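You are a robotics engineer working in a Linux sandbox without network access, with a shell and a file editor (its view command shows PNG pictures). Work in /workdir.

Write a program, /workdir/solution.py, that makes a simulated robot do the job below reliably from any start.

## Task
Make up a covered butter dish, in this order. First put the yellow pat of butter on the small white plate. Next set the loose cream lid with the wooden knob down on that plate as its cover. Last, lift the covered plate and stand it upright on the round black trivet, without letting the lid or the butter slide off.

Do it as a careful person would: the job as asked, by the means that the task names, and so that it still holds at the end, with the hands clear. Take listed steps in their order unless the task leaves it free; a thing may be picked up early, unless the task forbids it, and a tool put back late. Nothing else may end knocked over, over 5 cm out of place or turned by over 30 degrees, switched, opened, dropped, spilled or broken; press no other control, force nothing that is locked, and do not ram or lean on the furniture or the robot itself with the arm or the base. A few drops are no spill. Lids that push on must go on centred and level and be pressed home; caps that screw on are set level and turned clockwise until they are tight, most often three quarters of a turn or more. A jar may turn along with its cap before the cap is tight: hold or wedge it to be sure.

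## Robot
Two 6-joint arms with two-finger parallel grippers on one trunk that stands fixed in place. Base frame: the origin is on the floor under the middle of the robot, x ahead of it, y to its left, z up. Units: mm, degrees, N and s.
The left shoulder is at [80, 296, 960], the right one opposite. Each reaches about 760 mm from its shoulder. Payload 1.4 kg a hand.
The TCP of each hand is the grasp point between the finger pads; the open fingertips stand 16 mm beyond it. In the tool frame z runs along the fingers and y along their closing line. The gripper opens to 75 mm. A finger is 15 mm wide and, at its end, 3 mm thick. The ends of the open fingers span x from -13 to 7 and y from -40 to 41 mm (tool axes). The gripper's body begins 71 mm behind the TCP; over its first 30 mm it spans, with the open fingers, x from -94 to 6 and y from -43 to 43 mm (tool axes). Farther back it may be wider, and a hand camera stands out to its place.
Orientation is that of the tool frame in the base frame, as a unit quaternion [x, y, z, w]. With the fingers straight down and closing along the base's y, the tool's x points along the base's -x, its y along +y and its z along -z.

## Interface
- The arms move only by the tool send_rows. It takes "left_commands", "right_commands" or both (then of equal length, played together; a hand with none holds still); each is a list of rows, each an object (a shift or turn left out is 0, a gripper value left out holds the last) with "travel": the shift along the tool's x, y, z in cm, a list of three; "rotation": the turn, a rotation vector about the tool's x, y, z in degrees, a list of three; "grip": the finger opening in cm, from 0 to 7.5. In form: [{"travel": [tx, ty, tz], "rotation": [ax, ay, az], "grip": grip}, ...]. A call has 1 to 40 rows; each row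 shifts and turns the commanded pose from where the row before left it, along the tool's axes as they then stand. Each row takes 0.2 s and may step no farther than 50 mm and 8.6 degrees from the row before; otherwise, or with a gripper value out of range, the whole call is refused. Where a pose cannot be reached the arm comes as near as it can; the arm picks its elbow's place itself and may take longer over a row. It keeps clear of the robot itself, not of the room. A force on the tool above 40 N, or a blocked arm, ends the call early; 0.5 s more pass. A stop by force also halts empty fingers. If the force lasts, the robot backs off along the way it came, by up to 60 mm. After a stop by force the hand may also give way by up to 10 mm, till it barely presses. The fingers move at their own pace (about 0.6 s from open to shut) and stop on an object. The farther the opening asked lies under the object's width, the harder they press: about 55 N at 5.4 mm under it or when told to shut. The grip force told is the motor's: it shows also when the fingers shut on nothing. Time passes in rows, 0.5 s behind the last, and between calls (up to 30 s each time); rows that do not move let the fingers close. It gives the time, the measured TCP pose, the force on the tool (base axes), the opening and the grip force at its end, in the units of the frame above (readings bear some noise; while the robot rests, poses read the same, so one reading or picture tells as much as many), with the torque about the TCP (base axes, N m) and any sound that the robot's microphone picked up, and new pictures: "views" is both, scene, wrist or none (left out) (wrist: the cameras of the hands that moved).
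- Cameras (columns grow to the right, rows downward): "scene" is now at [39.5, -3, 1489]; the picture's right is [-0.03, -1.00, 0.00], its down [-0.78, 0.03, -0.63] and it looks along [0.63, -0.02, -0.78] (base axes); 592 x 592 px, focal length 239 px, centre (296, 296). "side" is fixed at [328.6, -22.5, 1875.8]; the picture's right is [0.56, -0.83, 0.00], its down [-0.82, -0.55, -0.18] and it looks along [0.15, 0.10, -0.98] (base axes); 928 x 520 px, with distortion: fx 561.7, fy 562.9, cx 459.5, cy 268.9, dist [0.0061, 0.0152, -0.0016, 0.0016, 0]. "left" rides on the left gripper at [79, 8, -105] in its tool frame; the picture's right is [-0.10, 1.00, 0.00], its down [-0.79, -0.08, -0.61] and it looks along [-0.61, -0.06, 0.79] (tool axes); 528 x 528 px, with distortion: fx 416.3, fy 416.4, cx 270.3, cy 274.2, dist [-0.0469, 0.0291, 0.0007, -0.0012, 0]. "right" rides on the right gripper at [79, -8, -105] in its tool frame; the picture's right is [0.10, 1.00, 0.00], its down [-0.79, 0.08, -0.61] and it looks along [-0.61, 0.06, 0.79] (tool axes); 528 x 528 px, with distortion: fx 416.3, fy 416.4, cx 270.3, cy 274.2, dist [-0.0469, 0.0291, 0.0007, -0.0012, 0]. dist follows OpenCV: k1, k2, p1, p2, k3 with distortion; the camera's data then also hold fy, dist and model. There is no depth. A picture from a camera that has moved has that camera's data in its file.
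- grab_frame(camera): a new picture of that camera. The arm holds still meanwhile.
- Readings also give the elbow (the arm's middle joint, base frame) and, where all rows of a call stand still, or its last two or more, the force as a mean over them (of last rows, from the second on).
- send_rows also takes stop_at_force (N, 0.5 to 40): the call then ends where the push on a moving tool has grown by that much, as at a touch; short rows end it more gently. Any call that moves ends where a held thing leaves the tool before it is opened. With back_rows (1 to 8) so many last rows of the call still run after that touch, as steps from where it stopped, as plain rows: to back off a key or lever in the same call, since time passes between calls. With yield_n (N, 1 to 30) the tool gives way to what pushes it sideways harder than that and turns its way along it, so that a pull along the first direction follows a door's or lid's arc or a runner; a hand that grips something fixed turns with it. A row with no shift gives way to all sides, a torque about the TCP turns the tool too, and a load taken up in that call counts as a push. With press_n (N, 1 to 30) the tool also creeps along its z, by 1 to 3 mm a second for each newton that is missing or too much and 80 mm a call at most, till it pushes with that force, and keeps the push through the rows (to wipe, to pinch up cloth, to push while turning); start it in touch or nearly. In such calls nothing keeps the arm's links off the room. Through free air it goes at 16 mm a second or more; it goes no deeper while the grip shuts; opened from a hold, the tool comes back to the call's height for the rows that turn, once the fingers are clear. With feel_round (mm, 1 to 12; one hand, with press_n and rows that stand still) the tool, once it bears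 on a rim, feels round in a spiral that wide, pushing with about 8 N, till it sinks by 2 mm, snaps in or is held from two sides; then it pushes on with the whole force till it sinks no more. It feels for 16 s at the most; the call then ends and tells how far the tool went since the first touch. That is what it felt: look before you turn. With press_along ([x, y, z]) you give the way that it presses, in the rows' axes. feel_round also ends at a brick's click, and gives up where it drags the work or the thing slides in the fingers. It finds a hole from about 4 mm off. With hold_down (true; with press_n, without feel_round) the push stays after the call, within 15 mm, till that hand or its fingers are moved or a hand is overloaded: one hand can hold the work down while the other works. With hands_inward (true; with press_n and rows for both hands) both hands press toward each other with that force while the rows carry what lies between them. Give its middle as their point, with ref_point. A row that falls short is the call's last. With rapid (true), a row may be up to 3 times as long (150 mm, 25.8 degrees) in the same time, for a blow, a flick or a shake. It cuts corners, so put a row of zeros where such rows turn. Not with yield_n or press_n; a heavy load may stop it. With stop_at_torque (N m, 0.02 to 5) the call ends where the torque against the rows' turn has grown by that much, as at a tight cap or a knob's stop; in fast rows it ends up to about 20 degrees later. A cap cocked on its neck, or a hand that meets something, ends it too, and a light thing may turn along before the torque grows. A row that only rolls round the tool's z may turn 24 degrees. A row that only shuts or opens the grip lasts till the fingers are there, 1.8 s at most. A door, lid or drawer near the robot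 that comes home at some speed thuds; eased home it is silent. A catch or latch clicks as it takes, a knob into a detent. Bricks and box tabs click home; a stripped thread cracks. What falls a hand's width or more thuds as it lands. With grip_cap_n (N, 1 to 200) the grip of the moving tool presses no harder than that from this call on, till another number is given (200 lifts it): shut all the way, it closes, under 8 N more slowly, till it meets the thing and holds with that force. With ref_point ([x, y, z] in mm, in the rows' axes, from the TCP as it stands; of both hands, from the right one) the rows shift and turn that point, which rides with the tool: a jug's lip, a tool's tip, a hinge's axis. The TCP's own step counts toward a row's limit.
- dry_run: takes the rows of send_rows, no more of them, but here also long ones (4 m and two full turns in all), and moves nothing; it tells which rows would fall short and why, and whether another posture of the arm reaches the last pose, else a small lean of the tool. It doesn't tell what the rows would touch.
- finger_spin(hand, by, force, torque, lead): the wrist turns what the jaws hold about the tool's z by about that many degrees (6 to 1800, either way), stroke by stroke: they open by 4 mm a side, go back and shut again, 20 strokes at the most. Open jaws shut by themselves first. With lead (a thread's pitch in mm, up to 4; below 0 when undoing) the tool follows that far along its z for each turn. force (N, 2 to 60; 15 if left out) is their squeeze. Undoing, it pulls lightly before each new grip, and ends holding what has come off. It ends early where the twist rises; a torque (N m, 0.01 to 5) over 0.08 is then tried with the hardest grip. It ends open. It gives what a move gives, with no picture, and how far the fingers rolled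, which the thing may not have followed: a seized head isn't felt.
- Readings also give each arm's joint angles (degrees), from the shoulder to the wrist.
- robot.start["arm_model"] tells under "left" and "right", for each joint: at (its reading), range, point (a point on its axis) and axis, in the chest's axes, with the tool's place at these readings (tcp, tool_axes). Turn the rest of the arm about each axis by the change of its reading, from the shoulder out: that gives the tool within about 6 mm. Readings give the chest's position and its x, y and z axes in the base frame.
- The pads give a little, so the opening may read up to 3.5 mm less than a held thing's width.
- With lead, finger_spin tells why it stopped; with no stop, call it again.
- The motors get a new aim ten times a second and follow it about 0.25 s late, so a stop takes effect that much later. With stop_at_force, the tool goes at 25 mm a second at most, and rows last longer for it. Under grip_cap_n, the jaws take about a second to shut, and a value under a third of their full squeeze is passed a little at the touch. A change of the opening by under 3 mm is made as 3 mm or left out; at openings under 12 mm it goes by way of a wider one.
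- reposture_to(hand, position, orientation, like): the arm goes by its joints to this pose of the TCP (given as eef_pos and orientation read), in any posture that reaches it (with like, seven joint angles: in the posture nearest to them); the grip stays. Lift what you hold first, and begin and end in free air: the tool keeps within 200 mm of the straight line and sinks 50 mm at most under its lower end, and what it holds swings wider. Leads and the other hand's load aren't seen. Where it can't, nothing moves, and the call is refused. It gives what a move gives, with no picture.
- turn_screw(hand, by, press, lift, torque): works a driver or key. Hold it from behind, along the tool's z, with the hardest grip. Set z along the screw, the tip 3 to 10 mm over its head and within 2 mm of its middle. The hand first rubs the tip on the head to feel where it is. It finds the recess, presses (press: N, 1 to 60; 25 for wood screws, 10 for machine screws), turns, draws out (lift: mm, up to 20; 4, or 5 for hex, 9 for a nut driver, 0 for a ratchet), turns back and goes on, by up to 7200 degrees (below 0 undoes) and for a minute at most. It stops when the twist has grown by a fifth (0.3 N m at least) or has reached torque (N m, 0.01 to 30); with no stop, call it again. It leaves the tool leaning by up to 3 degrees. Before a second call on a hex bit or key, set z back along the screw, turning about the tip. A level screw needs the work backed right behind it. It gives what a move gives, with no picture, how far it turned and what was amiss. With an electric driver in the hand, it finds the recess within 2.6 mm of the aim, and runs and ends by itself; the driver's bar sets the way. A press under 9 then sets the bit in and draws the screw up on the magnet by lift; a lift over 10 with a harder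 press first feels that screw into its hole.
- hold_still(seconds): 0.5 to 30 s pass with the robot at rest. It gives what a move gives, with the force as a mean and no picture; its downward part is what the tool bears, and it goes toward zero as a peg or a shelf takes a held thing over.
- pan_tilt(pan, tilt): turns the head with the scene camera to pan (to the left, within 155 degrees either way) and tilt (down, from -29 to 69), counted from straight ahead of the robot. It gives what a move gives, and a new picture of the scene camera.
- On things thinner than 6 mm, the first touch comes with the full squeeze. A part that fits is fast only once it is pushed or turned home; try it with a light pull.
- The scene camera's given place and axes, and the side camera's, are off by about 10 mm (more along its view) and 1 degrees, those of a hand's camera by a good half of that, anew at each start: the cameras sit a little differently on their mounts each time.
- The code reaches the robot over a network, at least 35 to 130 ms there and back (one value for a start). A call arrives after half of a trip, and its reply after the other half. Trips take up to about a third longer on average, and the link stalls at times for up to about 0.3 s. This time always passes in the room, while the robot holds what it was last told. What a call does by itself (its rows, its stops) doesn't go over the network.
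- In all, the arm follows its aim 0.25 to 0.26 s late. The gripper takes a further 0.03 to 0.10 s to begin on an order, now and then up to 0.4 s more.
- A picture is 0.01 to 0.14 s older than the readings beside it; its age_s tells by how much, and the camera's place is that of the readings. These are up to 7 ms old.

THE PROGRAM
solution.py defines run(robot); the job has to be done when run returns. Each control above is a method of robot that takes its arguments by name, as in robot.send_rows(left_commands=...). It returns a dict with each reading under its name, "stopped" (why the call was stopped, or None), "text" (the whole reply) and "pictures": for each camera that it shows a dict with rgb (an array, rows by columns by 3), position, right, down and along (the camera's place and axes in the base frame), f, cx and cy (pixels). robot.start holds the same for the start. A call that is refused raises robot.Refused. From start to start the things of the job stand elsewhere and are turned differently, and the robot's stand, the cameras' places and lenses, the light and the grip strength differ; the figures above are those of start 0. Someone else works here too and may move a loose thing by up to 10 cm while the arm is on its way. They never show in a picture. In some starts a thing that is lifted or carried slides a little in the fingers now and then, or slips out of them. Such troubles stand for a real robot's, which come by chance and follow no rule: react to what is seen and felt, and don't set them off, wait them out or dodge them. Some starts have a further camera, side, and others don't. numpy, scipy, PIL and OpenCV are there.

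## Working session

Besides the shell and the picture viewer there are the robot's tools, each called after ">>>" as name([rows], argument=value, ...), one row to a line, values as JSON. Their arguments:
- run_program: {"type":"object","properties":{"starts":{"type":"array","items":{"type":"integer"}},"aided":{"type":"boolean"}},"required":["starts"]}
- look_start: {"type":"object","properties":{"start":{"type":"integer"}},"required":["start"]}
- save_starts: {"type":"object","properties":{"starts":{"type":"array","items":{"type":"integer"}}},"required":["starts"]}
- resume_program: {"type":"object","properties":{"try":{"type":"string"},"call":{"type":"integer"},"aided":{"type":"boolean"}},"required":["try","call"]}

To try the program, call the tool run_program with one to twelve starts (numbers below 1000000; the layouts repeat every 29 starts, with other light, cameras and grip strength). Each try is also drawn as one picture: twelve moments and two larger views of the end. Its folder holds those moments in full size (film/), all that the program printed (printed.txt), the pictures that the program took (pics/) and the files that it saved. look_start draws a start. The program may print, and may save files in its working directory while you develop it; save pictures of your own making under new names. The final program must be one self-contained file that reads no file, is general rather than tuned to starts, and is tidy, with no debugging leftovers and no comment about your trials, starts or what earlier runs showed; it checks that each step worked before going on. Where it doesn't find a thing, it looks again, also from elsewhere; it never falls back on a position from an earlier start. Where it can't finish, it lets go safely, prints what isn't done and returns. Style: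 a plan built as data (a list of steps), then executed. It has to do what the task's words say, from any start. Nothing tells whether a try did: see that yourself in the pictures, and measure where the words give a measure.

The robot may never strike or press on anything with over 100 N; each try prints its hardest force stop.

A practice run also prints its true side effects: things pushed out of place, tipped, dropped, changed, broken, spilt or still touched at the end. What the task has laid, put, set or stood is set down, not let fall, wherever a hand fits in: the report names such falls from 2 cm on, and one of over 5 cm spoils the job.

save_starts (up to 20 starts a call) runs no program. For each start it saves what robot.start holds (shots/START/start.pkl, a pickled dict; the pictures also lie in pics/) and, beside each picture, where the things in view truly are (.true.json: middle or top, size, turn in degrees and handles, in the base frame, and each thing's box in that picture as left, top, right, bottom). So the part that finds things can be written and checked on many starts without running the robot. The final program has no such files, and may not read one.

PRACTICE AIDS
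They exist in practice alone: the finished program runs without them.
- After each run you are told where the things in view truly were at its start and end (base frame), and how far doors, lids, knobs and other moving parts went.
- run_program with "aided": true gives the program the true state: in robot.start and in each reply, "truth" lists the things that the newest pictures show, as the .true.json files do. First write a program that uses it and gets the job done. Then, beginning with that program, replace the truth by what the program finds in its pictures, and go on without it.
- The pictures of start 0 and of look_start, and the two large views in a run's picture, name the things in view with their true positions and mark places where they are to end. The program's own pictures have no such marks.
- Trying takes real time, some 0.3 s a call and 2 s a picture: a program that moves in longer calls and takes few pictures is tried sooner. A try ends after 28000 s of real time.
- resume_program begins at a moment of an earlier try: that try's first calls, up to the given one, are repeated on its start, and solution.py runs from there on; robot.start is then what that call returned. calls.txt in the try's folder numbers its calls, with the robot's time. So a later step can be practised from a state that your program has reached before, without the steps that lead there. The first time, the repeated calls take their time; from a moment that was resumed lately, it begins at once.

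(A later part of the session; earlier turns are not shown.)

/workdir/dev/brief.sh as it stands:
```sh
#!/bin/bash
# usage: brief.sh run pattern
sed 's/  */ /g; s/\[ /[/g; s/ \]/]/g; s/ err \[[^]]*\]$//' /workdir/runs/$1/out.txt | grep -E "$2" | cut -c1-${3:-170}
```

>>> run_program(starts=[15,16,18,19,2,5,8,10], aided=true)

```text
start 15: the program ran to its end; ended at 274 s after 179 calls; force stops 0; side effects: none; picture: runs/014_start15/film.png
truly, at the start (base frame, mm): butter pat middle [505.0, -149.0, 921.0]; butter plate top [568.0, 16.0, 916.0], turned 153.0 degrees; lid middle [590.0, 245.0, 932.0], turned -90.0 degrees; side plate middle [568.0, 16.0, 920.0], turned 153.0 degrees; trivet top [790.0, -88.0, 928.0], turned 4.0 degrees; oven mode dial middle [424.0, -362.0, 817.0], turned to 0.0 degrees (shut 0.0, open 270.0); front left hob knob middle [588.0, -428.0, 924.0], turned to 0.0 degrees (shut 0.0, open 180.0); back left hob knob middle [588.0, -518.0, 924.0], turned to 0.0 degrees (shut 0.0, open 180.0); white pie dish middle [635.0, 495.0, 932.0], turned -90.0 degrees; cherry pie middle [635.0, 495.0, 939.0], turned -90.0 degrees; baking unit top drawer middle [681.0, 240.0, 744.0], slid to 0.0 (shut 0.0, open 420.0); back right hob knob middle [588.0, -608.0, 924.0], turned to 0.0 degrees (shut 0.0, open 180.0); oven door middle [453.0, -532.0, 530.0], turned to -0.0 degrees (shut 0.0, open 88.0); hob grate middle [824.0, -384.0, 931.0], turned -90.0 degrees; trivet middle [790.0, -88.0, 919.0], turned 4.0 degrees
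truly, at the end (base frame, mm): butter pat middle [790.0, -88.0, 945.0]; butter plate top [785.0, -85.0, 934.0], turned 138.0 degrees; lid middle [788.0, -84.0, 964.0], turned -122.0 degrees; side plate middle [785.0, -85.0, 938.0], turned 138.0 degrees; trivet top [790.0, -88.0, 928.0], turned 4.0 degrees; oven mode dial middle [424.0, -362.0, 817.0], turned to 0.0 degrees (shut 0.0, open 270.0); front left hob knob middle [588.0, -428.0, 924.0], turned to 0.0 degrees (shut 0.0, open 180.0); oven temperature dial middle [424.0, -702.0, 817.0], turned to 0.0 degrees (shut 0.0, open 260.0); back left hob knob middle [588.0, -518.0, 924.0], turned to 0.0 degrees (shut 0.0, open 180.0); back right hob knob middle [588.0, -608.0, 924.0], turned to 0.0 degrees (shut 0.0, open 180.0); cherry pie middle [635.0, 495.0, 939.0], turned -90.0 degrees; white pie dish middle [635.0, 495.0, 932.0], turned -90.0 degrees; front right hob knob middle [588.0, -698.0, 924.0], turned to 0.0 degrees (shut 0.0, open 180.0)
truly, parts that move: oven mode dial turns from 0 (shut) to 270 (open) degrees: 0 at the start, 0 to 0 on the way, 0 at the end; front left hob knob turns from 0 (shut) to 180 (open) degrees: 0 at the start, 0 to 0 on the way, 0 at the end; back left hob knob turns from 0 (shut) to 180 (open) degrees: 0 at the start, 0 to 0 on the way, 0 at the end; baking unit top drawer slides from 0 (shut) to 420 (open) mm: 0 at the start, 0 to 0 on the way, 0 at the end; back right hob knob turns from 0 (shut) to 180 (open) degrees: 0 at the start, 0 to 0 on the way, 0 at the end; oven door turns from 0 (shut) to 88 (open) degrees: -0 at the start, -0 to -0 on the way, -0 at the end; oven temperature dial turns from 0 (shut) to 260 (open) degrees: 0 at the start, 0 to 0 on the way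, 0 at the end; front right hob knob turns from 0 (shut) to 180 (open) degrees: 0 at the start, 0 to 0 on the way, 0 at the end
Setback: the fingers missed the butter
The covered dish is on the trivet.

start 16: the program ran to its end; ended at 192 s after 134 calls; force stops 0; side effects: none; picture: runs/014_start16/film.png
truly, at the start (base frame, mm): butter pat middle [606.0, -63.0, 921.0]; butter plate top [446.0, 69.0, 916.0], turned -107.0 degrees; lid middle [581.0, 270.0, 932.0], turned -90.0 degrees; side plate middle [446.0, 69.0, 920.0], turned -107.0 degrees; trivet top [765.0, 12.0, 928.0], turned 163.0 degrees; oven mode dial middle [274.0, -412.0, 817.0], turned to 0.0 degrees (shut 0.0, open 270.0); front left hob knob middle [438.0, -478.0, 924.0], turned to 0.0 degrees (shut 0.0, open 180.0); back left hob knob middle [438.0, -568.0, 924.0], turned to 0.0 degrees (shut 0.0, open 180.0); baking unit top drawer middle [531.0, 190.0, 744.0], slid to 0.0 (shut 0.0, open 420.0); cherry pie middle [626.0, 520.0, 939.0], turned -90.0 degrees; white pie dish middle [626.0, 520.0, 932.0], turned -90.0 degrees
truly, at the end (base frame, mm): butter pat middle [753.0, 15.0, 945.0]; butter plate top [752.0, 13.0, 934.0], turned -98.0 degrees; lid middle [751.0, 17.0, 964.0], turned -106.0 degrees; side plate middle [752.0, 13.0, 938.0], turned -98.0 degrees; trivet top [765.0, 12.0, 928.0], turned 163.0 degrees; oven mode dial middle [274.0, -412.0, 817.0], turned to 0.0 degrees (shut 0.0, open 270.0); front left hob knob middle [438.0, -478.0, 924.0], turned to 0.0 degrees (shut 0.0, open 180.0); back left hob knob middle [438.0, -568.0, 924.0], turned to 0.0 degrees (shut 0.0, open 180.0); back right hob knob middle [438.0, -658.0, 924.0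], turned to 0.0 degrees (shut 0.0, open 180.0); oven temperature dial middle [274.0, -752.0, 817.0], turned to 0.0 degrees (shut 0.0, open 260.0); front right hob knob middle [438.0, -748.0, 924.0], turned to 0.0 degrees (shut 0.0, open 180.0); cherry pie middle [626.0, 520.0, 939.0], turned -90.0 degrees; white pie dish middle [626.0, 520.0, 932.0], turned -90.0 degrees
truly, parts that move: oven mode dial turns from 0 (shut) to 270 (open) degrees: 0 at the start, 0 to 0 on the way, 0 at the end; front left hob knob turns from 0 (shut) to 180 (open) degrees: 0 at the start, 0 to 0 on the way, 0 at the end; back left hob knob turns from 0 (shut) to 180 (open) degrees: 0 at the start, 0 to 0 on the way, 0 at the end; baking unit top drawer slides from 0 (shut) to 420 (open) mm: 0 at the start, 0 to 0 on the way, 0 at the end; oven temperature dial turns from 0 (shut) to 260 (open) degrees: 0 at the start, 0 to 0 on the way, 0 at the end; back right hob knob turns from 0 (shut) to 180 (open) degrees: 0 at the start, 0 to 0 on the way, 0 at the end; front right hob knob turns from 0 (shut) to 180 (open) degrees: 0 at the start, 0 to 0 on the way, 0 at the end
The covered dish is on the trivet.

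start 18: the program ran to its end; ended at 198 s after 132 calls; force stops 0; side effects: none; picture: runs/014_start18/film.png
truly, at the start (base frame, mm): butter pat middle [505.0, -89.0, 921.0]; butter plate top [537.0, 193.0, 916.0], turned 87.0 degrees; lid middle [513.0, 370.0, 932.0], turned -90.0 degrees; side plate middle [537.0, 193.0, 920.0], turned 87.0 degrees; trivet top [817.0, 133.0, 928.0], turned -123.0 degrees; back left hob knob middle [438.0, -468.0, 924.0], turned to 0.0 degrees (shut 0.0, open 180.0); front left hob knob middle [438.0, -378.0, 924.0], turned to 0.0 degrees (shut 0.0, open 180.0); back right hob knob middle [438.0, -558.0, 924.0], turned to 0.0 degrees (shut 0.0, open 180.0); oven mode dial middle [274.0, -312.0, 817.0], turned to 0.0 degrees (shut 0.0, open 270.0); oven temperature dial middle [274.0, -652.0, 817.0], turned to 0.0 degrees (shut 0.0, open 260.0); baking unit top drawer middle [531.0, 290.0, 744.0], slid to 0.0 (shut 0.0, open 420.0); cherry pie middle [558.0, 620.0, 939.0], turned -90.0 degrees; white pie dish middle [558.0, 620.0, 932.0], turned -90.0 degrees
truly, at the end (base frame, mm): butter pat middle [809.0, 130.0, 945.0]; butter plate top [807.0, 131.0, 934.0], turned 87.0 degrees; lid middle [808.0, 133.0, 964.0], turned -110.0 degrees; side plate middle [807.0, 131.0, 938.0], turned 87.0 degrees; trivet top [817.0, 133.0, 928.0], turned -123.0 degrees; back left hob knob middle [438.0, -468.0, 924.0], turned to 0.0 degrees (shut 0.0, open 180.0); front left hob knob middle [438.0, -378.0, 924.0], turned to 0.0 degrees (shut 0.0, open 180.0); back right hob knob middle [438.0, -558.0, 924.0], turned to 0.0 degrees (shut 0.0, open 180.0); oven mode dial middle [274.0, -312.0, 817.0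], turned to 0.0 degrees (shut 0.0, open 270.0); oven temperature dial middle [274.0, -652.0, 817.0], turned to 0.0 degrees (shut 0.0, open 260.0); front right hob knob middle [438.0, -648.0, 924.0], turned to 0.0 degrees (shut 0.0, open 180.0); cherry pie middle [558.0, 620.0, 939.0], turned -90.0 degrees; white pie dish middle [558.0, 620.0, 932.0], turned -90.0 degrees
truly, parts that move: back left hob knob turns from 0 (shut) to 180 (open) degrees: 0 at the start, 0 to 0 on the way, 0 at the end; front left hob knob turns from 0 (shut) to 180 (open) degrees: 0 at the start, 0 to 0 on the way, 0 at the end; back right hob knob turns from 0 (shut) to 180 (open) degrees: 0 at the start, 0 to 0 on the way, 0 at the end; oven mode dial turns from 0 (shut) to 270 (open) degrees: 0 at the start, 0 to 0 on the way, 0 at the end; oven temperature dial turns from 0 (shut) to 260 (open) degrees: 0 at the start, 0 to 0 on the way, 0 at the end; baking unit top drawer slides from 0 (shut) to 420 (open) mm: 0 at the start, 0 to 0 on the way, 0 at the end; baking unit middle drawer slides from 0 (shut) to 420 (open) mm: 0 at the start, 0 to 0 on the way, 0 at the end; front right hob knob turns from 0 (shut) to 180 (open) degrees: 0 at the start, 0 to 0 on the way, 0 at the end
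The covered dish is on the trivet.

start 19: the program ran to its end; ended at 206 s after 142 calls; force stops 0; side effects: none; picture: runs/014_start19/film.png
truly, at the start (base frame, mm): butter pat middle [414.0, -430.0, 921.0]; butter plate top [530.0, -222.0, 916.0], turned -9.0 degrees; lid middle [490.0, 51.0, 932.0], turned -90.0 degrees; side plate middle [530.0, -222.0, 920.0], turned -9.0 degrees; trivet top [824.0, -169.0, 928.0], turned 23.0 degrees; oven mode dial middle [324.0, -662.0, 817.0], turned to 0.0 degrees (shut 0.0, open 270.0); white pie dish middle [535.0, 301.0, 932.0], turned -90.0 degrees; cherry pie middle [535.0, 301.0, 939.0], turned -90.0 degrees; front left hob knob middle [488.0, -728.0, 924.0], turned to 0.0 degrees (shut 0.0, open 180.0); back left hob knob middle [488.0, -818.0, 924.0], turned to 0.0 degrees (shut 0.0, open 180.0); back right hob knob middle [488.0, -908.0, 924.0], turned to 0.0 degrees (shut 0.0, open 180.0); pastry strip middle [436.0, 628.0, 916.0]; oven temperature dial middle [324.0, -1002.0, 817.0], turned to 0.0 degrees (shut 0.0, open 260.0); pastry strip middle [483.0, 627.0, 916.0]; oven door middle [353.0, -832.0, 530.0], turned to -0.0 degrees (shut 0.0, open 88.0); baking unit top drawer middle [581.0, -60.0, 744.0], slid to 0.0 (shut 0.0, open 420.0)
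truly, at the end (base frame, mm): butter pat middle [810.0, -162.0, 945.0]; butter plate top [812.0, -167.0, 934.0], turned -7.0 degrees; lid middle [812.0, -168.0, 964.0], turned -116.0 degrees; side plate middle [812.0, -167.0, 938.0], turned -7.0 degrees; trivet top [824.0, -169.0, 928.0], turned 23.0 degrees; pastry strip middle [436.0, 628.0, 916.0]; oven mode dial middle [324.0, -662.0, 817.0], turned to 0.0 degrees (shut 0.0, open 270.0); pastry strip middle [483.0, 627.0, 916.0]; cherry pie middle [535.0, 301.0, 939.0], turned -90.0 degrees; white pie dish middle [535.0, 301.0, 932.0], turned -90.0 degrees; pastry strip middle [527.0, 631.0, 916.0]; front left hob knob middle [488.0, -728.0, 924.0], turned to 0.0 degrees (shut 0.0, open 180.0); pastry strip middle [576.0, 628.0, 916.0]; baking sheet middle [600.0, 629.0, 919.0], turned 0.0 degrees; pastry strip middle [624.0, 625.0, 916.0]
truly, parts that move: oven mode dial turns from 0 (shut) to 270 (open) degrees: 0 at the start, 0 to 0 on the way, 0 at the end; front left hob knob turns from 0 (shut) to 180 (open) degrees: 0 at the start, 0 to 0 on the way, 0 at the end; back left hob knob turns from 0 (shut) to 180 (open) degrees: 0 at the start, 0 to 0 on the way, 0 at the end; back right hob knob turns from 0 (shut) to 180 (open) degrees: 0 at the start, 0 to 0 on the way, 0 at the end; oven temperature dial turns from 0 (shut) to 260 (open) degrees: 0 at the start, 0 to 0 on the way, 0 at the end; oven door turns from 0 (shut) to 88 (open) degrees: -0 at the start, -0 to -0 on the way, -0 at the end; baking unit top drawer slides from 0 (shut) to 420 (open) mm: 0 at the start, 0 to 0 on the way, 0 at the end
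The covered dish is on the trivet.

start 2: the program ran to its end; ended at 272 s after 176 calls; force stops 0; side effects: none; picture: runs/014_start2/film.png
truly, at the start (base frame, mm): butter pat middle [524.0, -120.0, 921.0]; butter plate top [470.0, 142.0, 916.0], turned -8.0 degrees; lid middle [539.0, 320.0, 932.0], turned -90.0 degrees; side plate middle [470.0, 142.0, 920.0], turned -8.0 degrees; trivet top [800.0, 57.0, 928.0], turned 120.0 degrees; oven mode dial middle [324.0, -362.0, 817.0], turned to 0.0 degrees (shut 0.0, open 270.0); front left hob knob middle [488.0, -428.0, 924.0], turned to 0.0 degrees (shut 0.0, open 180.0); baking unit top drawer middle [581.0, 240.0, 744.0], slid to 0.0 (shut 0.0, open 420.0); back left hob knob middle [488.0, -518.0, 924.0], turned to 0.0 degrees (shut 0.0, open 180.0); back right hob knob middle [488.0, -608.0, 924.0], turned to 0.0 degrees (shut 0.0, open 180.0); white pie dish middle [584.0, 570.0, 932.0], turned -90.0 degrees; cherry pie middle [584.0, 570.0, 939.0], turned -90.0 degrees; hob grate middle [724.0, -384.0, 931.0], turned -90.0 degrees
truly, at the end (base frame, mm): butter pat middle [785.0, 48.0, 945.0]; butter plate top [796.0, 57.0, 934.0], turned -4.0 degrees; lid middle [801.0, 60.0, 964.0], turned -109.0 degrees; side plate middle [796.0, 57.0, 938.0], turned -4.0 degrees; trivet top [800.0, 57.0, 928.0], turned 120.0 degrees; oven mode dial middle [324.0, -362.0, 817.0], turned to 0.0 degrees (shut 0.0, open 270.0); front left hob knob middle [488.0, -428.0, 924.0], turned to 0.0 degrees (shut 0.0, open 180.0); back left hob knob middle [488.0, -518.0, 924.0], turned to 0.0 degrees (shut 0.0, open 180.0); back right hob knob middle [488.0, -608.0, 924.0], turned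 to 0.0 degrees (shut 0.0, open 180.0); oven temperature dial middle [324.0, -702.0, 817.0], turned to 0.0 degrees (shut 0.0, open 260.0); front right hob knob middle [488.0, -698.0, 924.0], turned to 0.0 degrees (shut 0.0, open 180.0); cherry pie middle [584.0, 570.0, 939.0], turned -90.0 degrees; white pie dish middle [584.0, 570.0, 932.0], turned -90.0 degrees
truly, parts that move: oven mode dial turns from 0 (shut) to 270 (open) degrees: 0 at the start, 0 to 0 on the way, 0 at the end; front left hob knob turns from 0 (shut) to 180 (open) degrees: 0 at the start, 0 to 0 on the way, 0 at the end; baking unit top drawer slides from 0 (shut) to 420 (open) mm: 0 at the start, 0 to 0 on the way, 0 at the end; back left hob knob turns from 0 (shut) to 180 (open) degrees: 0 at the start, 0 to 0 on the way, 0 at the end; back right hob knob turns from 0 (shut) to 180 (open) degrees: 0 at the start, 0 to 0 on the way, 0 at the end; oven temperature dial turns from 0 (shut) to 260 (open) degrees: 0 at the start, 0 to 0 on the way, 0 at the end; front right hob knob turns from 0 (shut) to 180 (open) degrees: 0 at the start, 0 to 0 on the way, 0 at the end
Setback: the plate has tipped in the fingers
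The covered dish is on the trivet.

start 5: the program ran to its end; ended at 234 s after 150 calls; force stops 1, the hardest at 40 N; side effects: none; picture: runs/014_start5/film.png
truly, at the start (base frame, mm): butter pat middle [617.0, 20.0, 921.0]; butter plate top [432.0, 186.0, 916.0], turned 163.0 degrees; lid middle [523.0, 370.0, 932.0], turned -90.0 degrees; side plate middle [432.0, 186.0, 920.0], turned 163.0 degrees; trivet top [794.0, 168.0, 928.0], turned -163.0 degrees; back left hob knob middle [438.0, -468.0, 924.0], turned to 0.0 degrees (shut 0.0, open 180.0); front left hob knob middle [438.0, -378.0, 924.0], turned to 0.0 degrees (shut 0.0, open 180.0); back right hob knob middle [438.0, -558.0, 924.0], turned to 0.0 degrees (shut 0.0, open 180.0); oven mode dial middle [274.0, -312.0, 817.0], turned to 0.0 degrees (shut 0.0, open 270.0); oven temperature dial middle [274.0, -652.0, 817.0], turned to 0.0 degrees (shut 0.0, open 260.0); baking unit top drawer middle [531.0, 290.0, 744.0], slid to 0.0 (shut 0.0, open 420.0); cherry pie middle [568.0, 620.0, 939.0], turned -90.0 degrees; white pie dish middle [568.0, 620.0, 932.0], turned -90.0 degrees
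truly, at the end (base frame, mm): butter pat middle [787.0, 165.0, 945.0]; butter plate top [786.0, 168.0, 934.0], turned 169.0 degrees; lid middle [788.0, 169.0, 963.0], turned -104.0 degrees; side plate middle [786.0, 168.0, 938.0], turned 169.0 degrees; trivet top [794.0, 168.0, 928.0], turned -163.0 degrees; back left hob knob middle [438.0, -468.0, 924.0], turned to 0.0 degrees (shut 0.0, open 180.0); front left hob knob middle [438.0, -378.0, 924.0], turned to 0.0 degrees (shut 0.0, open 180.0); back right hob knob middle [438.0, -558.0, 924.0], turned to 0.0 degrees (shut 0.0, open 180.0); oven mode dial middle [274.0, -312.0, 817.0], turned to 0.0 degrees (shut 0.0, open 270.0); oven temperature dial middle [274.0, -652.0, 817.0], turned to 0.0 degrees (shut 0.0, open 260.0); front right hob knob middle [438.0, -648.0, 924.0], turned to 0.0 degrees (shut 0.0, open 180.0); cherry pie middle [568.0, 620.0, 939.0], turned -90.0 degrees; white pie dish middle [568.0, 620.0, 932.0], turned -90.0 degrees; baking unit top drawer middle [531.0, 290.0, 744.0], slid to 0.0 (shut 0.0, open 420.0)
truly, parts that move: back left hob knob turns from 0 (shut) to 180 (open) degrees: 0 at the start, 0 to 0 on the way, 0 at the end; front left hob knob turns from 0 (shut) to 180 (open) degrees: 0 at the start, 0 to 0 on the way, 0 at the end; back right hob knob turns from 0 (shut) to 180 (open) degrees: 0 at the start, 0 to 0 on the way, 0 at the end; oven mode dial turns from 0 (shut) to 270 (open) degrees: 0 at the start, 0 to 0 on the way, 0 at the end; oven temperature dial turns from 0 (shut) to 260 (open) degrees: 0 at the start, 0 to 0 on the way, 0 at the end; baking unit top drawer slides from 0 (shut) to 420 (open) mm: 0 at the start, 0 to 0 on the way, 0 at the end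; front right hob knob turns from 0 (shut) to 180 (open) degrees: 0 at the start, 0 to 0 on the way, 0 at the end
Setback: the left arm was stopped: stopped in row 1 (left hand): the force on the tool passed its limit at 40 N (the readings are from after the stop); the commanded pose is now the measured one
The covered dish is on the trivet.

start 8: the program ran to its end; ended at 348 s after 208 calls; force stops 0; side effects: none; picture: runs/014_start8/film.png
truly, at the start (base frame, mm): butter pat middle [537.0, -361.0, 921.0]; butter plate top [499.0, -183.0, 916.0], turned -62.0 degrees; lid middle [568.0, 20.0, 932.0], turned -90.0 degrees; side plate middle [499.0, -183.0, 920.0], turned -62.0 degrees; trivet top [770.0, -135.0, 928.0], turned -172.0 degrees; oven mode dial middle [324.0, -662.0, 817.0], turned to 0.0 degrees (shut 0.0, open 270.0); front left hob knob middle [488.0, -728.0, 924.0], turned to 0.0 degrees (shut 0.0, open 180.0); white pie dish middle [613.0, 270.0, 932.0], turned -90.0 degrees; cherry pie middle [613.0, 270.0, 939.0], turned -90.0 degrees; back left hob knob middle [488.0, -818.0, 924.0], turned to 0.0 degrees (shut 0.0, open 180.0); back right hob knob middle [488.0, -908.0, 924.0], turned to 0.0 degrees (shut 0.0, open 180.0); pastry strip middle [514.0, 597.0, 916.0]; pastry strip middle [561.0, 596.0, 916.0]; oven door middle [353.0, -832.0, 530.0], turned to -0.0 degrees (shut 0.0, open 88.0); baking unit top drawer middle [581.0, -60.0, 744.0], slid to 0.0 (shut 0.0, open 420.0)
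truly, at the end (base frame, mm): butter pat middle [760.0, -127.0, 945.0]; butter plate top [761.0, -130.0, 934.0], turned -62.0 degrees; lid middle [761.0, -129.0, 963.0], turned -103.0 degrees; side plate middle [761.0, -130.0, 938.0], turned -62.0 degrees; trivet top [770.0, -135.0, 928.0], turned -172.0 degrees; oven mode dial middle [324.0, -662.0, 817.0], turned to 0.0 degrees (shut 0.0, open 270.0); pastry strip middle [514.0, 597.0, 916.0]; pastry strip middle [561.0, 596.0, 916.0]; front left hob knob middle [488.0, -728.0, 924.0], turned to 0.0 degrees (shut 0.0, open 180.0); pastry strip middle [605.0, 600.0, 916.0]; cherry pie middle [613.0, 270.0, 939.0], turned -90.0 degrees; white pie dish middle [613.0, 270.0, 932.0], turned -90.0 degrees; pastry strip middle [654.0, 597.0, 916.0]; back left hob knob middle [488.0, -818.0, 924.0], turned to 0.0 degrees (shut 0.0, open 180.0)
truly, parts that move: oven mode dial turns from 0 (shut) to 270 (open) degrees: 0 at the start, 0 to 0 on the way, 0 at the end; front left hob knob turns from 0 (shut) to 180 (open) degrees: 0 at the start, 0 to 0 on the way, 0 at the end; back left hob knob turns from 0 (shut) to 180 (open) degrees: 0 at the start, 0 to 0 on the way, 0 at the end; back right hob knob turns from 0 (shut) to 180 (open) degrees: 0 at the start, 0 to 0 on the way, 0 at the end; oven door turns from 0 (shut) to 88 (open) degrees: -0 at the start, -0 to -0 on the way, -0 at the end; baking unit top drawer slides from 0 (shut) to 420 (open) mm: 0 at the start, 0 to 0 on the way, 0 at the end; baking unit middle drawer slides from 0 (shut) to 420 (open) mm: 0 at the start, 0 to 0 on the way, 0 at the end
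Setback: cannot see the butter
Setback: cannot see the lid and the butter
Setback: cannot see the lid and the butter
Setback: cannot see the lid and the butter
Setback: cannot see the butter
Setback: cannot see the butter
Setback: cannot see the butter
Setback: cannot see the butter
Setback: the plate has tipped in the fingers
Setback: cannot see the butter
Setback: cannot see the butter
Not done: put the butter on the plate; cover the plate with the lid

start 10: the program ran to its end; ended at 208 s after 140 calls; force stops 0; side effects: none; picture: runs/014_start10/film.png
truly, at the start (base frame, mm): butter pat middle [644.0, -353.0, 921.0]; butter plate top [448.0, -149.0, 916.0], turned -108.0 degrees; lid middle [541.0, 20.0, 932.0], turned -90.0 degrees; side plate middle [448.0, -149.0, 920.0], turned -108.0 degrees; trivet top [835.0, -220.0, 928.0], turned -109.0 degrees; white pie dish middle [586.0, 270.0, 932.0], turned -90.0 degrees; cherry pie middle [586.0, 270.0, 939.0], turned -90.0 degrees; oven mode dial middle [324.0, -662.0, 817.0], turned to 0.0 degrees (shut 0.0, open 270.0); front left hob knob middle [488.0, -728.0, 924.0], turned to 0.0 degrees (shut 0.0, open 180.0); pastry strip middle [578.0, 600.0, 916.0]; pastry strip middle [627.0, 597.0, 916.0]
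truly, at the end (base frame, mm): butter pat middle [828.0, -214.0, 945.0]; butter plate top [826.0, -217.0, 934.0], turned -121.0 degrees; lid middle [825.0, -216.0, 965.0], turned -116.0 degrees; side plate middle [826.0, -217.0, 938.0], turned -121.0 degrees; trivet top [835.0, -220.0, 928.0], turned -109.0 degrees; oven mode dial middle [324.0, -662.0, 817.0], turned to 0.0 degrees (shut 0.0, open 270.0); pastry strip middle [487.0, 597.0, 916.0]; pastry strip middle [534.0, 596.0, 916.0]; front left hob knob middle [488.0, -728.0, 924.0], turned to 0.0 degrees (shut 0.0, open 180.0); pastry strip middle [578.0, 600.0, 916.0]; cherry pie middle [586.0, 270.0, 939.0], turned -90.0 degrees; white pie dish middle [586.0, 270.0, 932.0], turned -90.0 degrees; pastry strip middle [627.0, 597.0, 916.0]
truly, parts that move: oven mode dial turns from 0 (shut) to 270 (open) degrees: 0 at the start, 0 to 0 on the way, 0 at the end; front left hob knob turns from 0 (shut) to 180 (open) degrees: 0 at the start, 0 to 0 on the way, 0 at the end; back left hob knob turns from 0 (shut) to 180 (open) degrees: 0 at the start, 0 to 0 on the way, 0 at the end; baking unit top drawer slides from 0 (shut) to 420 (open) mm: 0 at the start, 0 to 0 on the way, 0 at the end
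The covered dish is on the trivet.
```

```bash
cd /workdir/dev; ./brief.sh 014_start8 '==|!!|PRINT|grip|hold|grasp|fit|note' 150 | awk '{print}' | sed -n 1,175p
```

```text
0 == survey []
5 fit lid 96 0.63 [569.8 10.7 914.5] tilt 1.0 -true [1.8 -9.3 4.5]
5 fit plate 96 0.89 [494.1 -188.3 916.3] tilt 0.6 -true [-4.9 -5.3 6.3]
5 fit butter 576 0.73 [548.4 -377.2 896.3] tilt 0.5 -true [11.4 -16.2 -13.7]
5 fit trivet 96 0.90 [762. -142.4 917.2] tilt 1.1 -true [-8. -7.4 7.2]
5 note trivet 0.90 [756.3 -143.5 910.3] -true [-13.7 -8.5 0.3]
5 note plate 0.89 [492. -191.4 911.] -true [-7. -8.4 1.]
5 note lid 0.63 [564.4 8.6 910.7] -true [-3.6 -11.4 0.7]
5 note butter 0.73 [530.3 -368.8 910.5] -true [-6.7 -7.8 0.5]
5 grasp right [527.3 -367.4 930.8] lean 20 skew -17 m40 clear 61 cpu 0.1
5 == take ['put the butter on the plate']
5 grasp right [527.3 -367.4 930.8] lean 20 skew -17 m40 clear 61 cpu 0.1
6 grip (75,) 75.1 0.1 t 13.4
8 fit lid 1 0.71 [573.6 6.8 939.3] tilt 3.4 -true [5.6 -13.2 29.3]
8 note lid 0.71 [563.9 9.4 911.9] inn [8.4 -1.5 28.7] 3.4 -true [-4.1 -10.6 1.9]
8 fit plate 1 0.73 COLOUR [16 1 0 2] [493.7 -194.4 914.7] tilt 1.4 -true [-5.3 -11.4 4.7]
8 note plate 0.73 [488.8 -198.6 915.3] inn [2.4 -3.9 2.8] 1.4 -true [-10.2 -15.6 5.3]
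8 fit trivet 1 0.77 [756.1 -152.5 918.5] tilt 0.8 -true [-13.9 -17.5 8.5]
8 note trivet 0.77 [758.5 -149.3 912.7] inn [-1.1 -2.1 3.1] 0.8 -true [-11.5 -14.3 2.7]
9 grip (70,) 69.9 0.0 t 21.2
11 fit butter 6 0.64 [532.5 -361.2 909.2] tilt 0.6 -true [-4.5 -0.2 -0.8]
11 note butter 0.64 [531.2 -370.2 912.1] inn [3.7 13.8 -3.6] 0.6 -true [-5.8 -9.2 2.1]
11 grasp right [528.1 -369. 932.3] lean 20 skew -13 m39 clear 61 cpu 0.0
14 fit butter 6 0.66 [532.9 -369.6 911.5] tilt 0.7 -true [-4.1 -8.6 1.5]
14 note butter 0.66 [531.8 -369.7 911.5] inn [1.7 0.6 -0.6] 0.7 -true [-5.2 -8.7 1.5]
18 fit butter 6 0.65 [532.8 -371.9 911.4] tilt 0.5 -true [-4.2 -10.9 1.4]
18 note butter 0.65 [532.9 -370.7 911.2] inn [1.1 -2.1 -0.] 0.5 -true [-4.1 -9.7 1.2]
24 fit butter 6 0.62 [535.1 -370.6 910.7] tilt 0.5 -true [-1.9 -9.6 0.7]
24 note butter 0.62 [533.7 -370.7 910.4] inn [2.2 0.1 -0.5] 0.5 -true [-3.3 -9.7 0.4]
25 grip (0, 3.5) 42.7 4.4 t 38.4
25 == carry []
27 fit butter 1 0.77 [536.2 -371.9 943.8] tilt 2.1 -true [-1.8 -10.9 -1.2]
28 fit plate 1 0.74 [494.4 -193.5 910.] tilt 1.4 -true [-4.6 -10.5 0.]
28 note plate 0.74 [493. -194. 911.2] inn [1.5 -0.9 -0.3] 1.4 -true [-6. -11. 1.2]
28 hold [3.4 -0.4 19.4] up [-19.6 0.1 -53.9] at [533.9 -373. 945.7] tilt 0.5 (None) -true [-4.1 -12. 0.7] True
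30 fit butter 1 0.54 [524. -281. 940.7] tilt 1.7 -true [1. -10. -0.3]
31 fit butter 1 0.71 [519. -284.1 941.5] tilt 0.7 -true [-4. -14.1 0.5]
31 fit plate 1 0.76 [494.8 -193.2 911.3] tilt 1.2 -true [-4.2 -10.2 1.3]
31 note plate 0.76 [494. -193.4 912.] inn [0.7 -1. -0.1] 1.2 -true [-5. -10.4 2.]
31 hold [3.4 -0.3 19.5] up [-19.5 0.3 -53.9] at [520.6 -281.7 942.2] tilt 0.3 (None) -true [-2.4 -11.7 1.2] True
33 fit butter 1 0.69 [494.9 -193.4 943.2] tilt 0.9 -true [0.9 -11.4 0.2]
34 fit butter 1 0.75 [491.6 -196.4 941.3] tilt 0.4 -true [-2.4 -14.4 -1.7]
34 fit plate 1 0.74 [494.4 -192.2 912.9] tilt 1.1 -true [-4.6 -9.2 2.9]
34 note plate 0.74 [493.7 -192.4 913.1] inn [1. -0.6 0.4] 1.1 -true [-5.3 -9.4 3.1]
34 hold [3.1 -0.3 20.2] up [-19.7 0.5 -53.8] at [490.9 -192.7 943.6] tilt 0.8 (None) -true [-3.1 -10.7 0.6] True
37 fit butter 1 0.59 [493.4 -191.6 927.8] tilt 2.9 -true [-1.6 -10.6 -0.2]
38 fit butter 1 0.75 [493. -194.1 928.6] tilt 0.5 -true [-2. -13.1 0.6]
38 fit plate 1 0.75 [494.5 -192.8 912.9] tilt 1.0 -true [-4.5 -9.8 2.9]
38 note plate 0.75 [493.9 -192.9 913.5] inn [0.9 -0.5 -0.1] 1.0 -true [-5.1 -9.9 3.5]
38 hold [3.3 -0.4 20.5] up [-19.6 0.5 -53.8] at [492.7 -193.4 929.2] tilt 0.3 (None) -true [-2.3 -12.4 1.2] True
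41 == release []
42 grip (58.7,) 58.6 0.2 t 54.1
45 fit butter 6 0.66 [491.9 -193.4 913.4] tilt 0.4 -true [-5.1 -13.4 -2.6]
45 note butter 0.66 [493.1 -192. 918.] inn [-3. -1. -6.1] 0.4 -true [-3.9 -12. 2.]
45 fit plate 1 0.85 [496.3 -193.9 910.1] tilt 0.8 -true [-2.7 -10.9 0.1]
45 note plate 0.85 [497.3 -193.3 911.9] inn [-0.3 -1.2 -1.9] 0.8 -true [-1.7 -10.3 1.9]
45 == survey []
48 fit lid 32 0.60 [565.7 11.5 911.8] tilt 0.6 -true [-2.3 -8.5 1.8]
48 fit plate 32 0.89 [489.5 -189.1 916.7] tilt 0.4 -true [-9.5 -6.1 6.7]
48 fit butter 192 0.63 [498.8 -191. 908.4] tilt 0.3 -true [1.8 -11. -7.6]
48 fit trivet 32 0.90 [755.9 -141.4 917.6] tilt 0.8 -true [-14.1 -6.4 7.6]
48 note trivet 0.90 [762.5 -142.7 911.8] inn [-7.8 2. 5.7] 0.8 -true [-7.5 -7.7 1.8]
48 note plate 0.89 [495.8 -191.6 911.9] inn [-7.5 4.1 4.8] 0.4 -true [-3.2 -8.6 1.9]
48 note lid 0.60 [566.6 11.4 911.7] inn [3.3 -1.7 -1.2] 0.6 -true [-1.4 -8.6 1.7]
48 note butter 0.63 [494.1 -189. 917.6] inn [7. -1.8 -10.2] 0.3 -true [-2.9 -9. 1.6]
48 grasp right [562. 7.8 955.3] lean 50 skew 0 m45 clear 34 cpu 0.1
48 == take ['cover the plate with the lid']
48 grasp right [562. 7.8 955.3] lean 50 skew 0 m45 clear 34 cpu 0.1
49 grip (75,) 75.1 0.1 t 71.5
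51 fit lid 1 0.70 [569.4 14.8 914.6] tilt 1.3 -true [1.4 -5.2 4.6]
51 note lid 0.70 [565.3 13.4 911.7] inn [2.2 3.8 3.] 1.3 -true [-2.7 -6.6 1.7]
51 fit plate 1 0.75 [493.8 -191.7 913.] tilt 0.7 -true [-5.2 -8.7 3.]
51 note plate 0.75 [494.9 -191.4 911.9] inn [-1.3 -1.5 1.3] 0.7 -true [-4.1 -8.4 1.9]
51 fit trivet 1 0.79 [764. -141.4 915.4] tilt 1.1 -true [-6. -6.4 5.4]
51 note trivet 0.79 [764.2 -140.3 911.6] inn [0.4 -0.3 3.4] 1.1 -true [-5.8 -5.3 1.6]
52 grip (46,) 45.6 0.0 t 80.1
54 fit lid 1 0.86 [567.9 9.3 909.9] tilt 0.8 -true [-0.1 -10.7 -0.1]
54 note lid 0.86 [566. 15.5 911.6] inn [3.8 -5.9 -1.7] 0.8 -true [-2. -4.5 1.6]
54 grasp right [560.9 12.3 955.4] lean 50 skew 0 m44 clear 34 cpu 0.0
57 fit lid 1 0.75 [568.1 15.3 913.8] tilt 0.2 -true [0.1 -4.7 3.8]
57 note lid 0.75 [567.5 15.8 911.] inn [2.1 -0.1 2.2] 0.2 -true [-0.5 -4.2 1.]
61 fit lid 1 0.72 [567.7 15.9 912.1] tilt 0.1 -true [-0.3 -4.1 2.1]
61 note lid 0.72 [567.7 16. 910.9] inn [0.3 0. 1.2] 0.1 -true [-0.3 -4. 0.9]
64 fit lid 1 0.69 [568.1 16.2 912.] tilt 0.2 -true [0.1 -3.8 2.]
64 note lid 0.69 [567.9 16.1 910.8] inn [0.3 0.2 1.1] 0.2 -true [-0.1 -3.9 0.8]
65 grip (0, 35) 20.5 33.3 t 96.0
65 == carry []
67 fit lid 1 0.69 [570.6 16.8 948.6] tilt 0.3 -true [-0.4 -3.2 -0.4]
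68 fit plate 1 0.73 [496.1 -188.7 910.8] tilt 0.9 -true [-2.9 -5.7 0.8]
68 note plate 0.73 [496.4 -188.8 910.9] inn [-0.1 -0.6 -0.] 0.9 -true [-2.6 -5.8 0.9]
68 hold [30.5 0.2 30.6] up [-44. -0.2 -36.7] at [570.8 16.6 948.8] tilt 0.3 (0) -true [-0.2 -3.4 -1.2] True
70 fit lid 1 0.67 [544. -95. 945.5] tilt 0.6 -true [-2. -4. -0.5]
71 fit lid 1 0.75 [544.5 -93. 943.9] tilt 0.6 -true [-1.5 -2. -2.1]
71 fit plate 1 0.85 [497.4 -188.8 909.9] tilt 1.2 -true [-1.6 -5.8 -0.1]
71 note plate 0.85 [496.9 -189.2 911.2] inn [1.5 0.4 -1.4] 1.2 -true [-2.1 -6.2 1.2]
71 hold [30.5 0.1 30.6] up [-44. -0.3 -36.7] at [544.2 -94.8 945.3] tilt 0.6 (1) -true [-1.8 -3.8 -0.7] True
73 fit lid 1 0.50 [498.9 -188.8 953.5] tilt 0.2 -true [-2.1 -2.8 -3.5]
74 fit lid 1 0.67 [500. -190.6 955.8] tilt 0.9 -true [-1. -4.6 -1.2]
74 fit plate 1 0.76 [498.6 -188.7 909.7] tilt 1.2 -true [-0.4 -5.7 -0.3]
74 note plate 0.76 [498.5 -189. 910.8] inn [1. 0.1 -1.1] 1.2 -true [-0.5 -6. 0.8]
74 hold [30.3 0.1 31.] up [-43.9 -0.2 -36.8] at [500.4 -188.9 955.3] tilt 0.4 (0) -true [-0.6 -2.9 -1.7] True
76 fit lid 1 0.53 [497.7 -189.9 937.1] tilt 0.4 -true [-1.3 -2.9 -1.9]
77 fit lid 1 0.48 [498.7 -191.3 938.3] tilt 1.2 -true [-0.3 -4.3 -0.7]
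77 fit plate 1 0.74 [499.4 -189.2 909.6] tilt 1.0 -true [0.4 -6.2 -0.4]
77 note plate 0.74 [499.3 -189.1 910.6] inn [0.7 -0.3 -1.1] 1.0 -true [0.3 -6.1 0.6]
77 hold [30.4 0. 31.1] up [-44. 0. -36.7] at [498.6 -190. 937.8] tilt 0.5 (0) -true [-0.4 -3. -1.2] True
81 == release []
82 grip (36.5,) 36.5 0.0 t 113.7
85 fit lid 1 0.81 [497. -190.2 920.5] tilt 0.2 -true [-1. -3.2 -2.5]
85 note lid 0.81 [498.7 -189.7 923.4] inn [-1.5 0.1 -3.7] 0.2 -true [0.7 -2.7 0.4]
85 fit plate 1 0.81 [500.7 -185.6 909.2] tilt 0.2 -true [1.7 -2.6 -0.8]
85 note plate 0.81 [501. -186.9 909.9] inn [-0.3 3.6 -0.5] 0.2 -true [2. -3.9 -0.1]
85 == survey []
88 fit lid 32 0.69 [498.3 -190. 925.8] tilt 1.0 -true [0.3 -5. 1.8]
88 fit plate 32 0.89 [497.5 -186.6 912.2] tilt 0.5 -true [-1.5 -3.6 2.2]
88 fit butter 192 0.28 COLOUR [14 2 1 8] [599.7 172.5 910.7] tilt 0.1 -true [102.7 352.5 -5.3]
88 fit butter 6 0.00 [497.5 -184.8 915.9] tilt 0.0 -true [0.5 -4.8 -0.1]
88 fit trivet 32 0.89 [761.8 -136.2 915.9] tilt 0.9 -true [-8.2 -1.2 5.9]
88 note trivet 0.89 [769.1 -137.6 909.8] inn [-8.1 1.8 5.9] 0.9 -true [-0.9 -2.6 -0.2]
88 note plate 0.89 [500. -187.2 909.8] inn [-3.3 0.2 2.3] 0.4 -true [1. -4.2 -0.2]
88 note lid 0.69 [499.9 -190.5 923.3] inn [0.2 0.9 2.1] 1.0 -true [1.9 -5.5 -0.7]
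88 grasp right [422.3 -205. 931.] lean 58 skew -0 m68 clear 27 cpu 0.1
88 == take ['stand the covered plate on the trivet']
88 grasp right [422.3 -205. 931.] lean 58 skew -0 m68 clear 27 cpu 0.1
89 grip (75,) 75.1 0.1 t 131.6
91 fit lid 1 0.61 [496.5 -187.1 915.6] tilt 0.6 -true [-2.5 -2.1 -7.4]
91 note lid 0.61 [499.4 -190.3 923.4] inn [-3.4 3.4 -7.7] 0.6 -true [0.4 -5.3 0.4]
91 fit plate 1 0.71 [499.5 -188.3 909.9] tilt 1.1 -true [0.5 -5.3 -0.1]
91 note plate 0.71 [499.6 -187.8 909.9] inn [-0.2 -1. 0.] 1.1 -true [0.6 -4.8 -0.1]
91 fit trivet 1 0.82 [768.1 -136.4 911.3] tilt 0.8 -true [-1.9 -1.4 1.3]
91 note trivet 0.82 [768.6 -136.6 909.9] inn [-0.4 0.2 1.4] 0.8 -true [-1.4 -1.6 -0.1]
92 grip (40,) 39.4 0.1 t 138.1
94 fit lid 1 0.73 [500.8 -187.9 919.9] tilt 0.4 -true [1.8 -3.9 -4.1]
94 note lid 0.73 [501. -188.9 923.] inn [1.4 2.1 -3.5] 0.4 -true [2. -4.9 -1.]
94 fit plate 1 0.82 [502.4 -187.3 909.2] tilt 0.2 -true [3.4 -4.3 -0.8]
94 note plate 0.82 [501.6 -187.1 909.3] inn [1.8 -0. -0.2] 0.2 -true [2.6 -4.1 -0.7]
94 grasp right [424.1 -204.8 930.5] lean 58 skew -0 m69 clear 27 cpu 0.0
95 grip (28,) 27.5 0.1 t 143.7
98 fit lid 1 0.72 [503.7 -186.9 923.4] tilt 0.6 -true [4.7 -2.9 0.4]
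98 note lid 0.72 [502.1 -187.8 921.5] inn [2.6 1.8 0.5] 0.6 -true [3.1 -3.8 -1.5]
98 fit plate 1 0.78 [502.7 -186.7 908.3] tilt 0.3 -true [3.7 -3.7 -1.7]
98 note plate 0.78 [502.3 -186.8 907.6] inn [0.8 0.4 0.4] 0.3 -true [3.3 -3.8 -2.4]
103 fit lid 1 0.71 [503. -187.6 920.5] tilt 0.2 -true [4. -3.6 -3.5]
103 note lid 0.71 [502.3 -187.7 920.7] inn [1. 0.3 -0.6] 0.2 -true [3.3 -3.7 -3.3]
103 fit plate 1 0.77 [502.2 -187. 907.7] tilt 0.3 -true [3.2 -4. -2.3]
103 note plate 0.77 [502.2 -186.9 907.3] inn [-0. -0.2 0.6] 0.3 -true [3.2 -3.9 -2.7]
106 fit lid 1 0.69 [503.2 -187.5 920.7] tilt 0.3 -true [4.2 -3.5 -3.3]
106 note lid 0.69 [502.6 -187.5 920.6] inn [1. 0.2 -0.2] 0.3 -true [3.6 -3.5 -3.4]
106 fit plate 1 0.76 [502.2 -186.8 907.7] tilt 0.2 -true [3.2 -3.8 -2.3]
106 note plate 0.76 [502.2 -186.8 907.1] inn [0. 0.1 0.6] 0.2 -true [3.2 -3.8 -2.9]
107 grip (16,) 15.7 0.1 t 152.7
110 fit lid 1 0.65 [503.1 -188.9 920.] tilt 0.3 -true [4.1 -4.9 -3.]
110 note lid 0.65 [502.6 -188.4 920.5] inn [0.6 -1.4 -0.7] 0.3 -true [3.6 -4.4 -2.5]
110 fit plate 1 0.74 [502.8 -187.7 906.8] tilt 0.1 -true [3.8 -4.7 -3.2]
110 note plate 0.74 [502.5 -187.4 906.9] inn [0.7 -0.9 -0.1] 0.1 -true [3.5 -4.4 -3.1]
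111 grip (0, 200) 2.2 55.9 t 156.6
111 == carry []
113 fit plate 1 0.62 [504.2 -186.6 946.2] tilt 2.0 -true [3.2 -5.6 -5.8]
114 fit trivet 1 0.82 [770.1 -135. 907.2] tilt 0.7 -true [0.1 0. -2.8]
114 note trivet 0.82 [770.2 -135.4 906.9] inn [-0.3 0.5 0.3] 0.7 -true [0.2 -0.4 -3.1]
114 hold [-2.2 24. 78.5] up [2. 48.4 -30.6] at [503.7 -186.6 946.3] tilt 1.8 (2) -true [2.7 -5.6 -5.7] True
116 fit plate 1 0.54 [593.4 -168.1 948.8] tilt 1.5 -true [2.4 -4.1 -5.2]
117 fit trivet 1 0.83 [769.8 -135. 907.1] tilt 0.7 -true [-0.2 -0. -2.9]
117 note trivet 0.83 [769.9 -135.3 906.9] inn [-0.4 0.3 0.2] 0.7 -true [-0.1 -0.3 -3.1]
117 hold [-2.2 24. 78.8] up [2.1 48.4 -30.6] at [593.3 -168.2 948.8] tilt 1.5 (2) -true [2.3 -4.2 -5.2] True
119 fit plate 1 0.66 [683.6 -151.4 951.2] tilt 1.6 -true [2.6 -4.4 -3.8]
120 fit plate 1 0.65 [685. -149.9 951.2] tilt 2.3 -true [4. -2.9 -3.8]
120 fit trivet 1 0.80 [769.2 -135.2 906.9] tilt 0.5 -true [-0.8 -0.2 -3.1]
120 note trivet 0.80 [769.4 -135.3 906.9] inn [-0.6 0.2 0.] 0.5 -true [-0.6 -0.3 -3.1]
120 hold [-2.5 24. 78.6] up [2.3 48.3 -30.7] at [683.8 -150.4 951.5] tilt 1.6 (2) -true [2.8 -3.4 -3.5] True
122 fit plate 1 0.64 [771.2 -137.1 948.8] tilt 0.6 -true [2.2 -3.1 -1.2]
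123 fit plate 1 0.59 [771.5 -134.6 948.2] tilt 0.8 -true [2.5 -0.6 -0.8]
123 fit trivet 1 0.78 [768.3 -135.6 906.8] tilt 0.4 -true [-1.7 -0.6 -3.2]
123 note trivet 0.78 [768.8 -135.6 906.8] inn [-1. -0.2 -0.] 0.4 -true [-1.2 -0.6 -3.2]
123 hold [-2.6 24. 78.5] up [2.4 48.3 -30.7] at [771. -135.9 948.4] tilt 0.6 (1) -true [2. -1.9 -0.6] True
```

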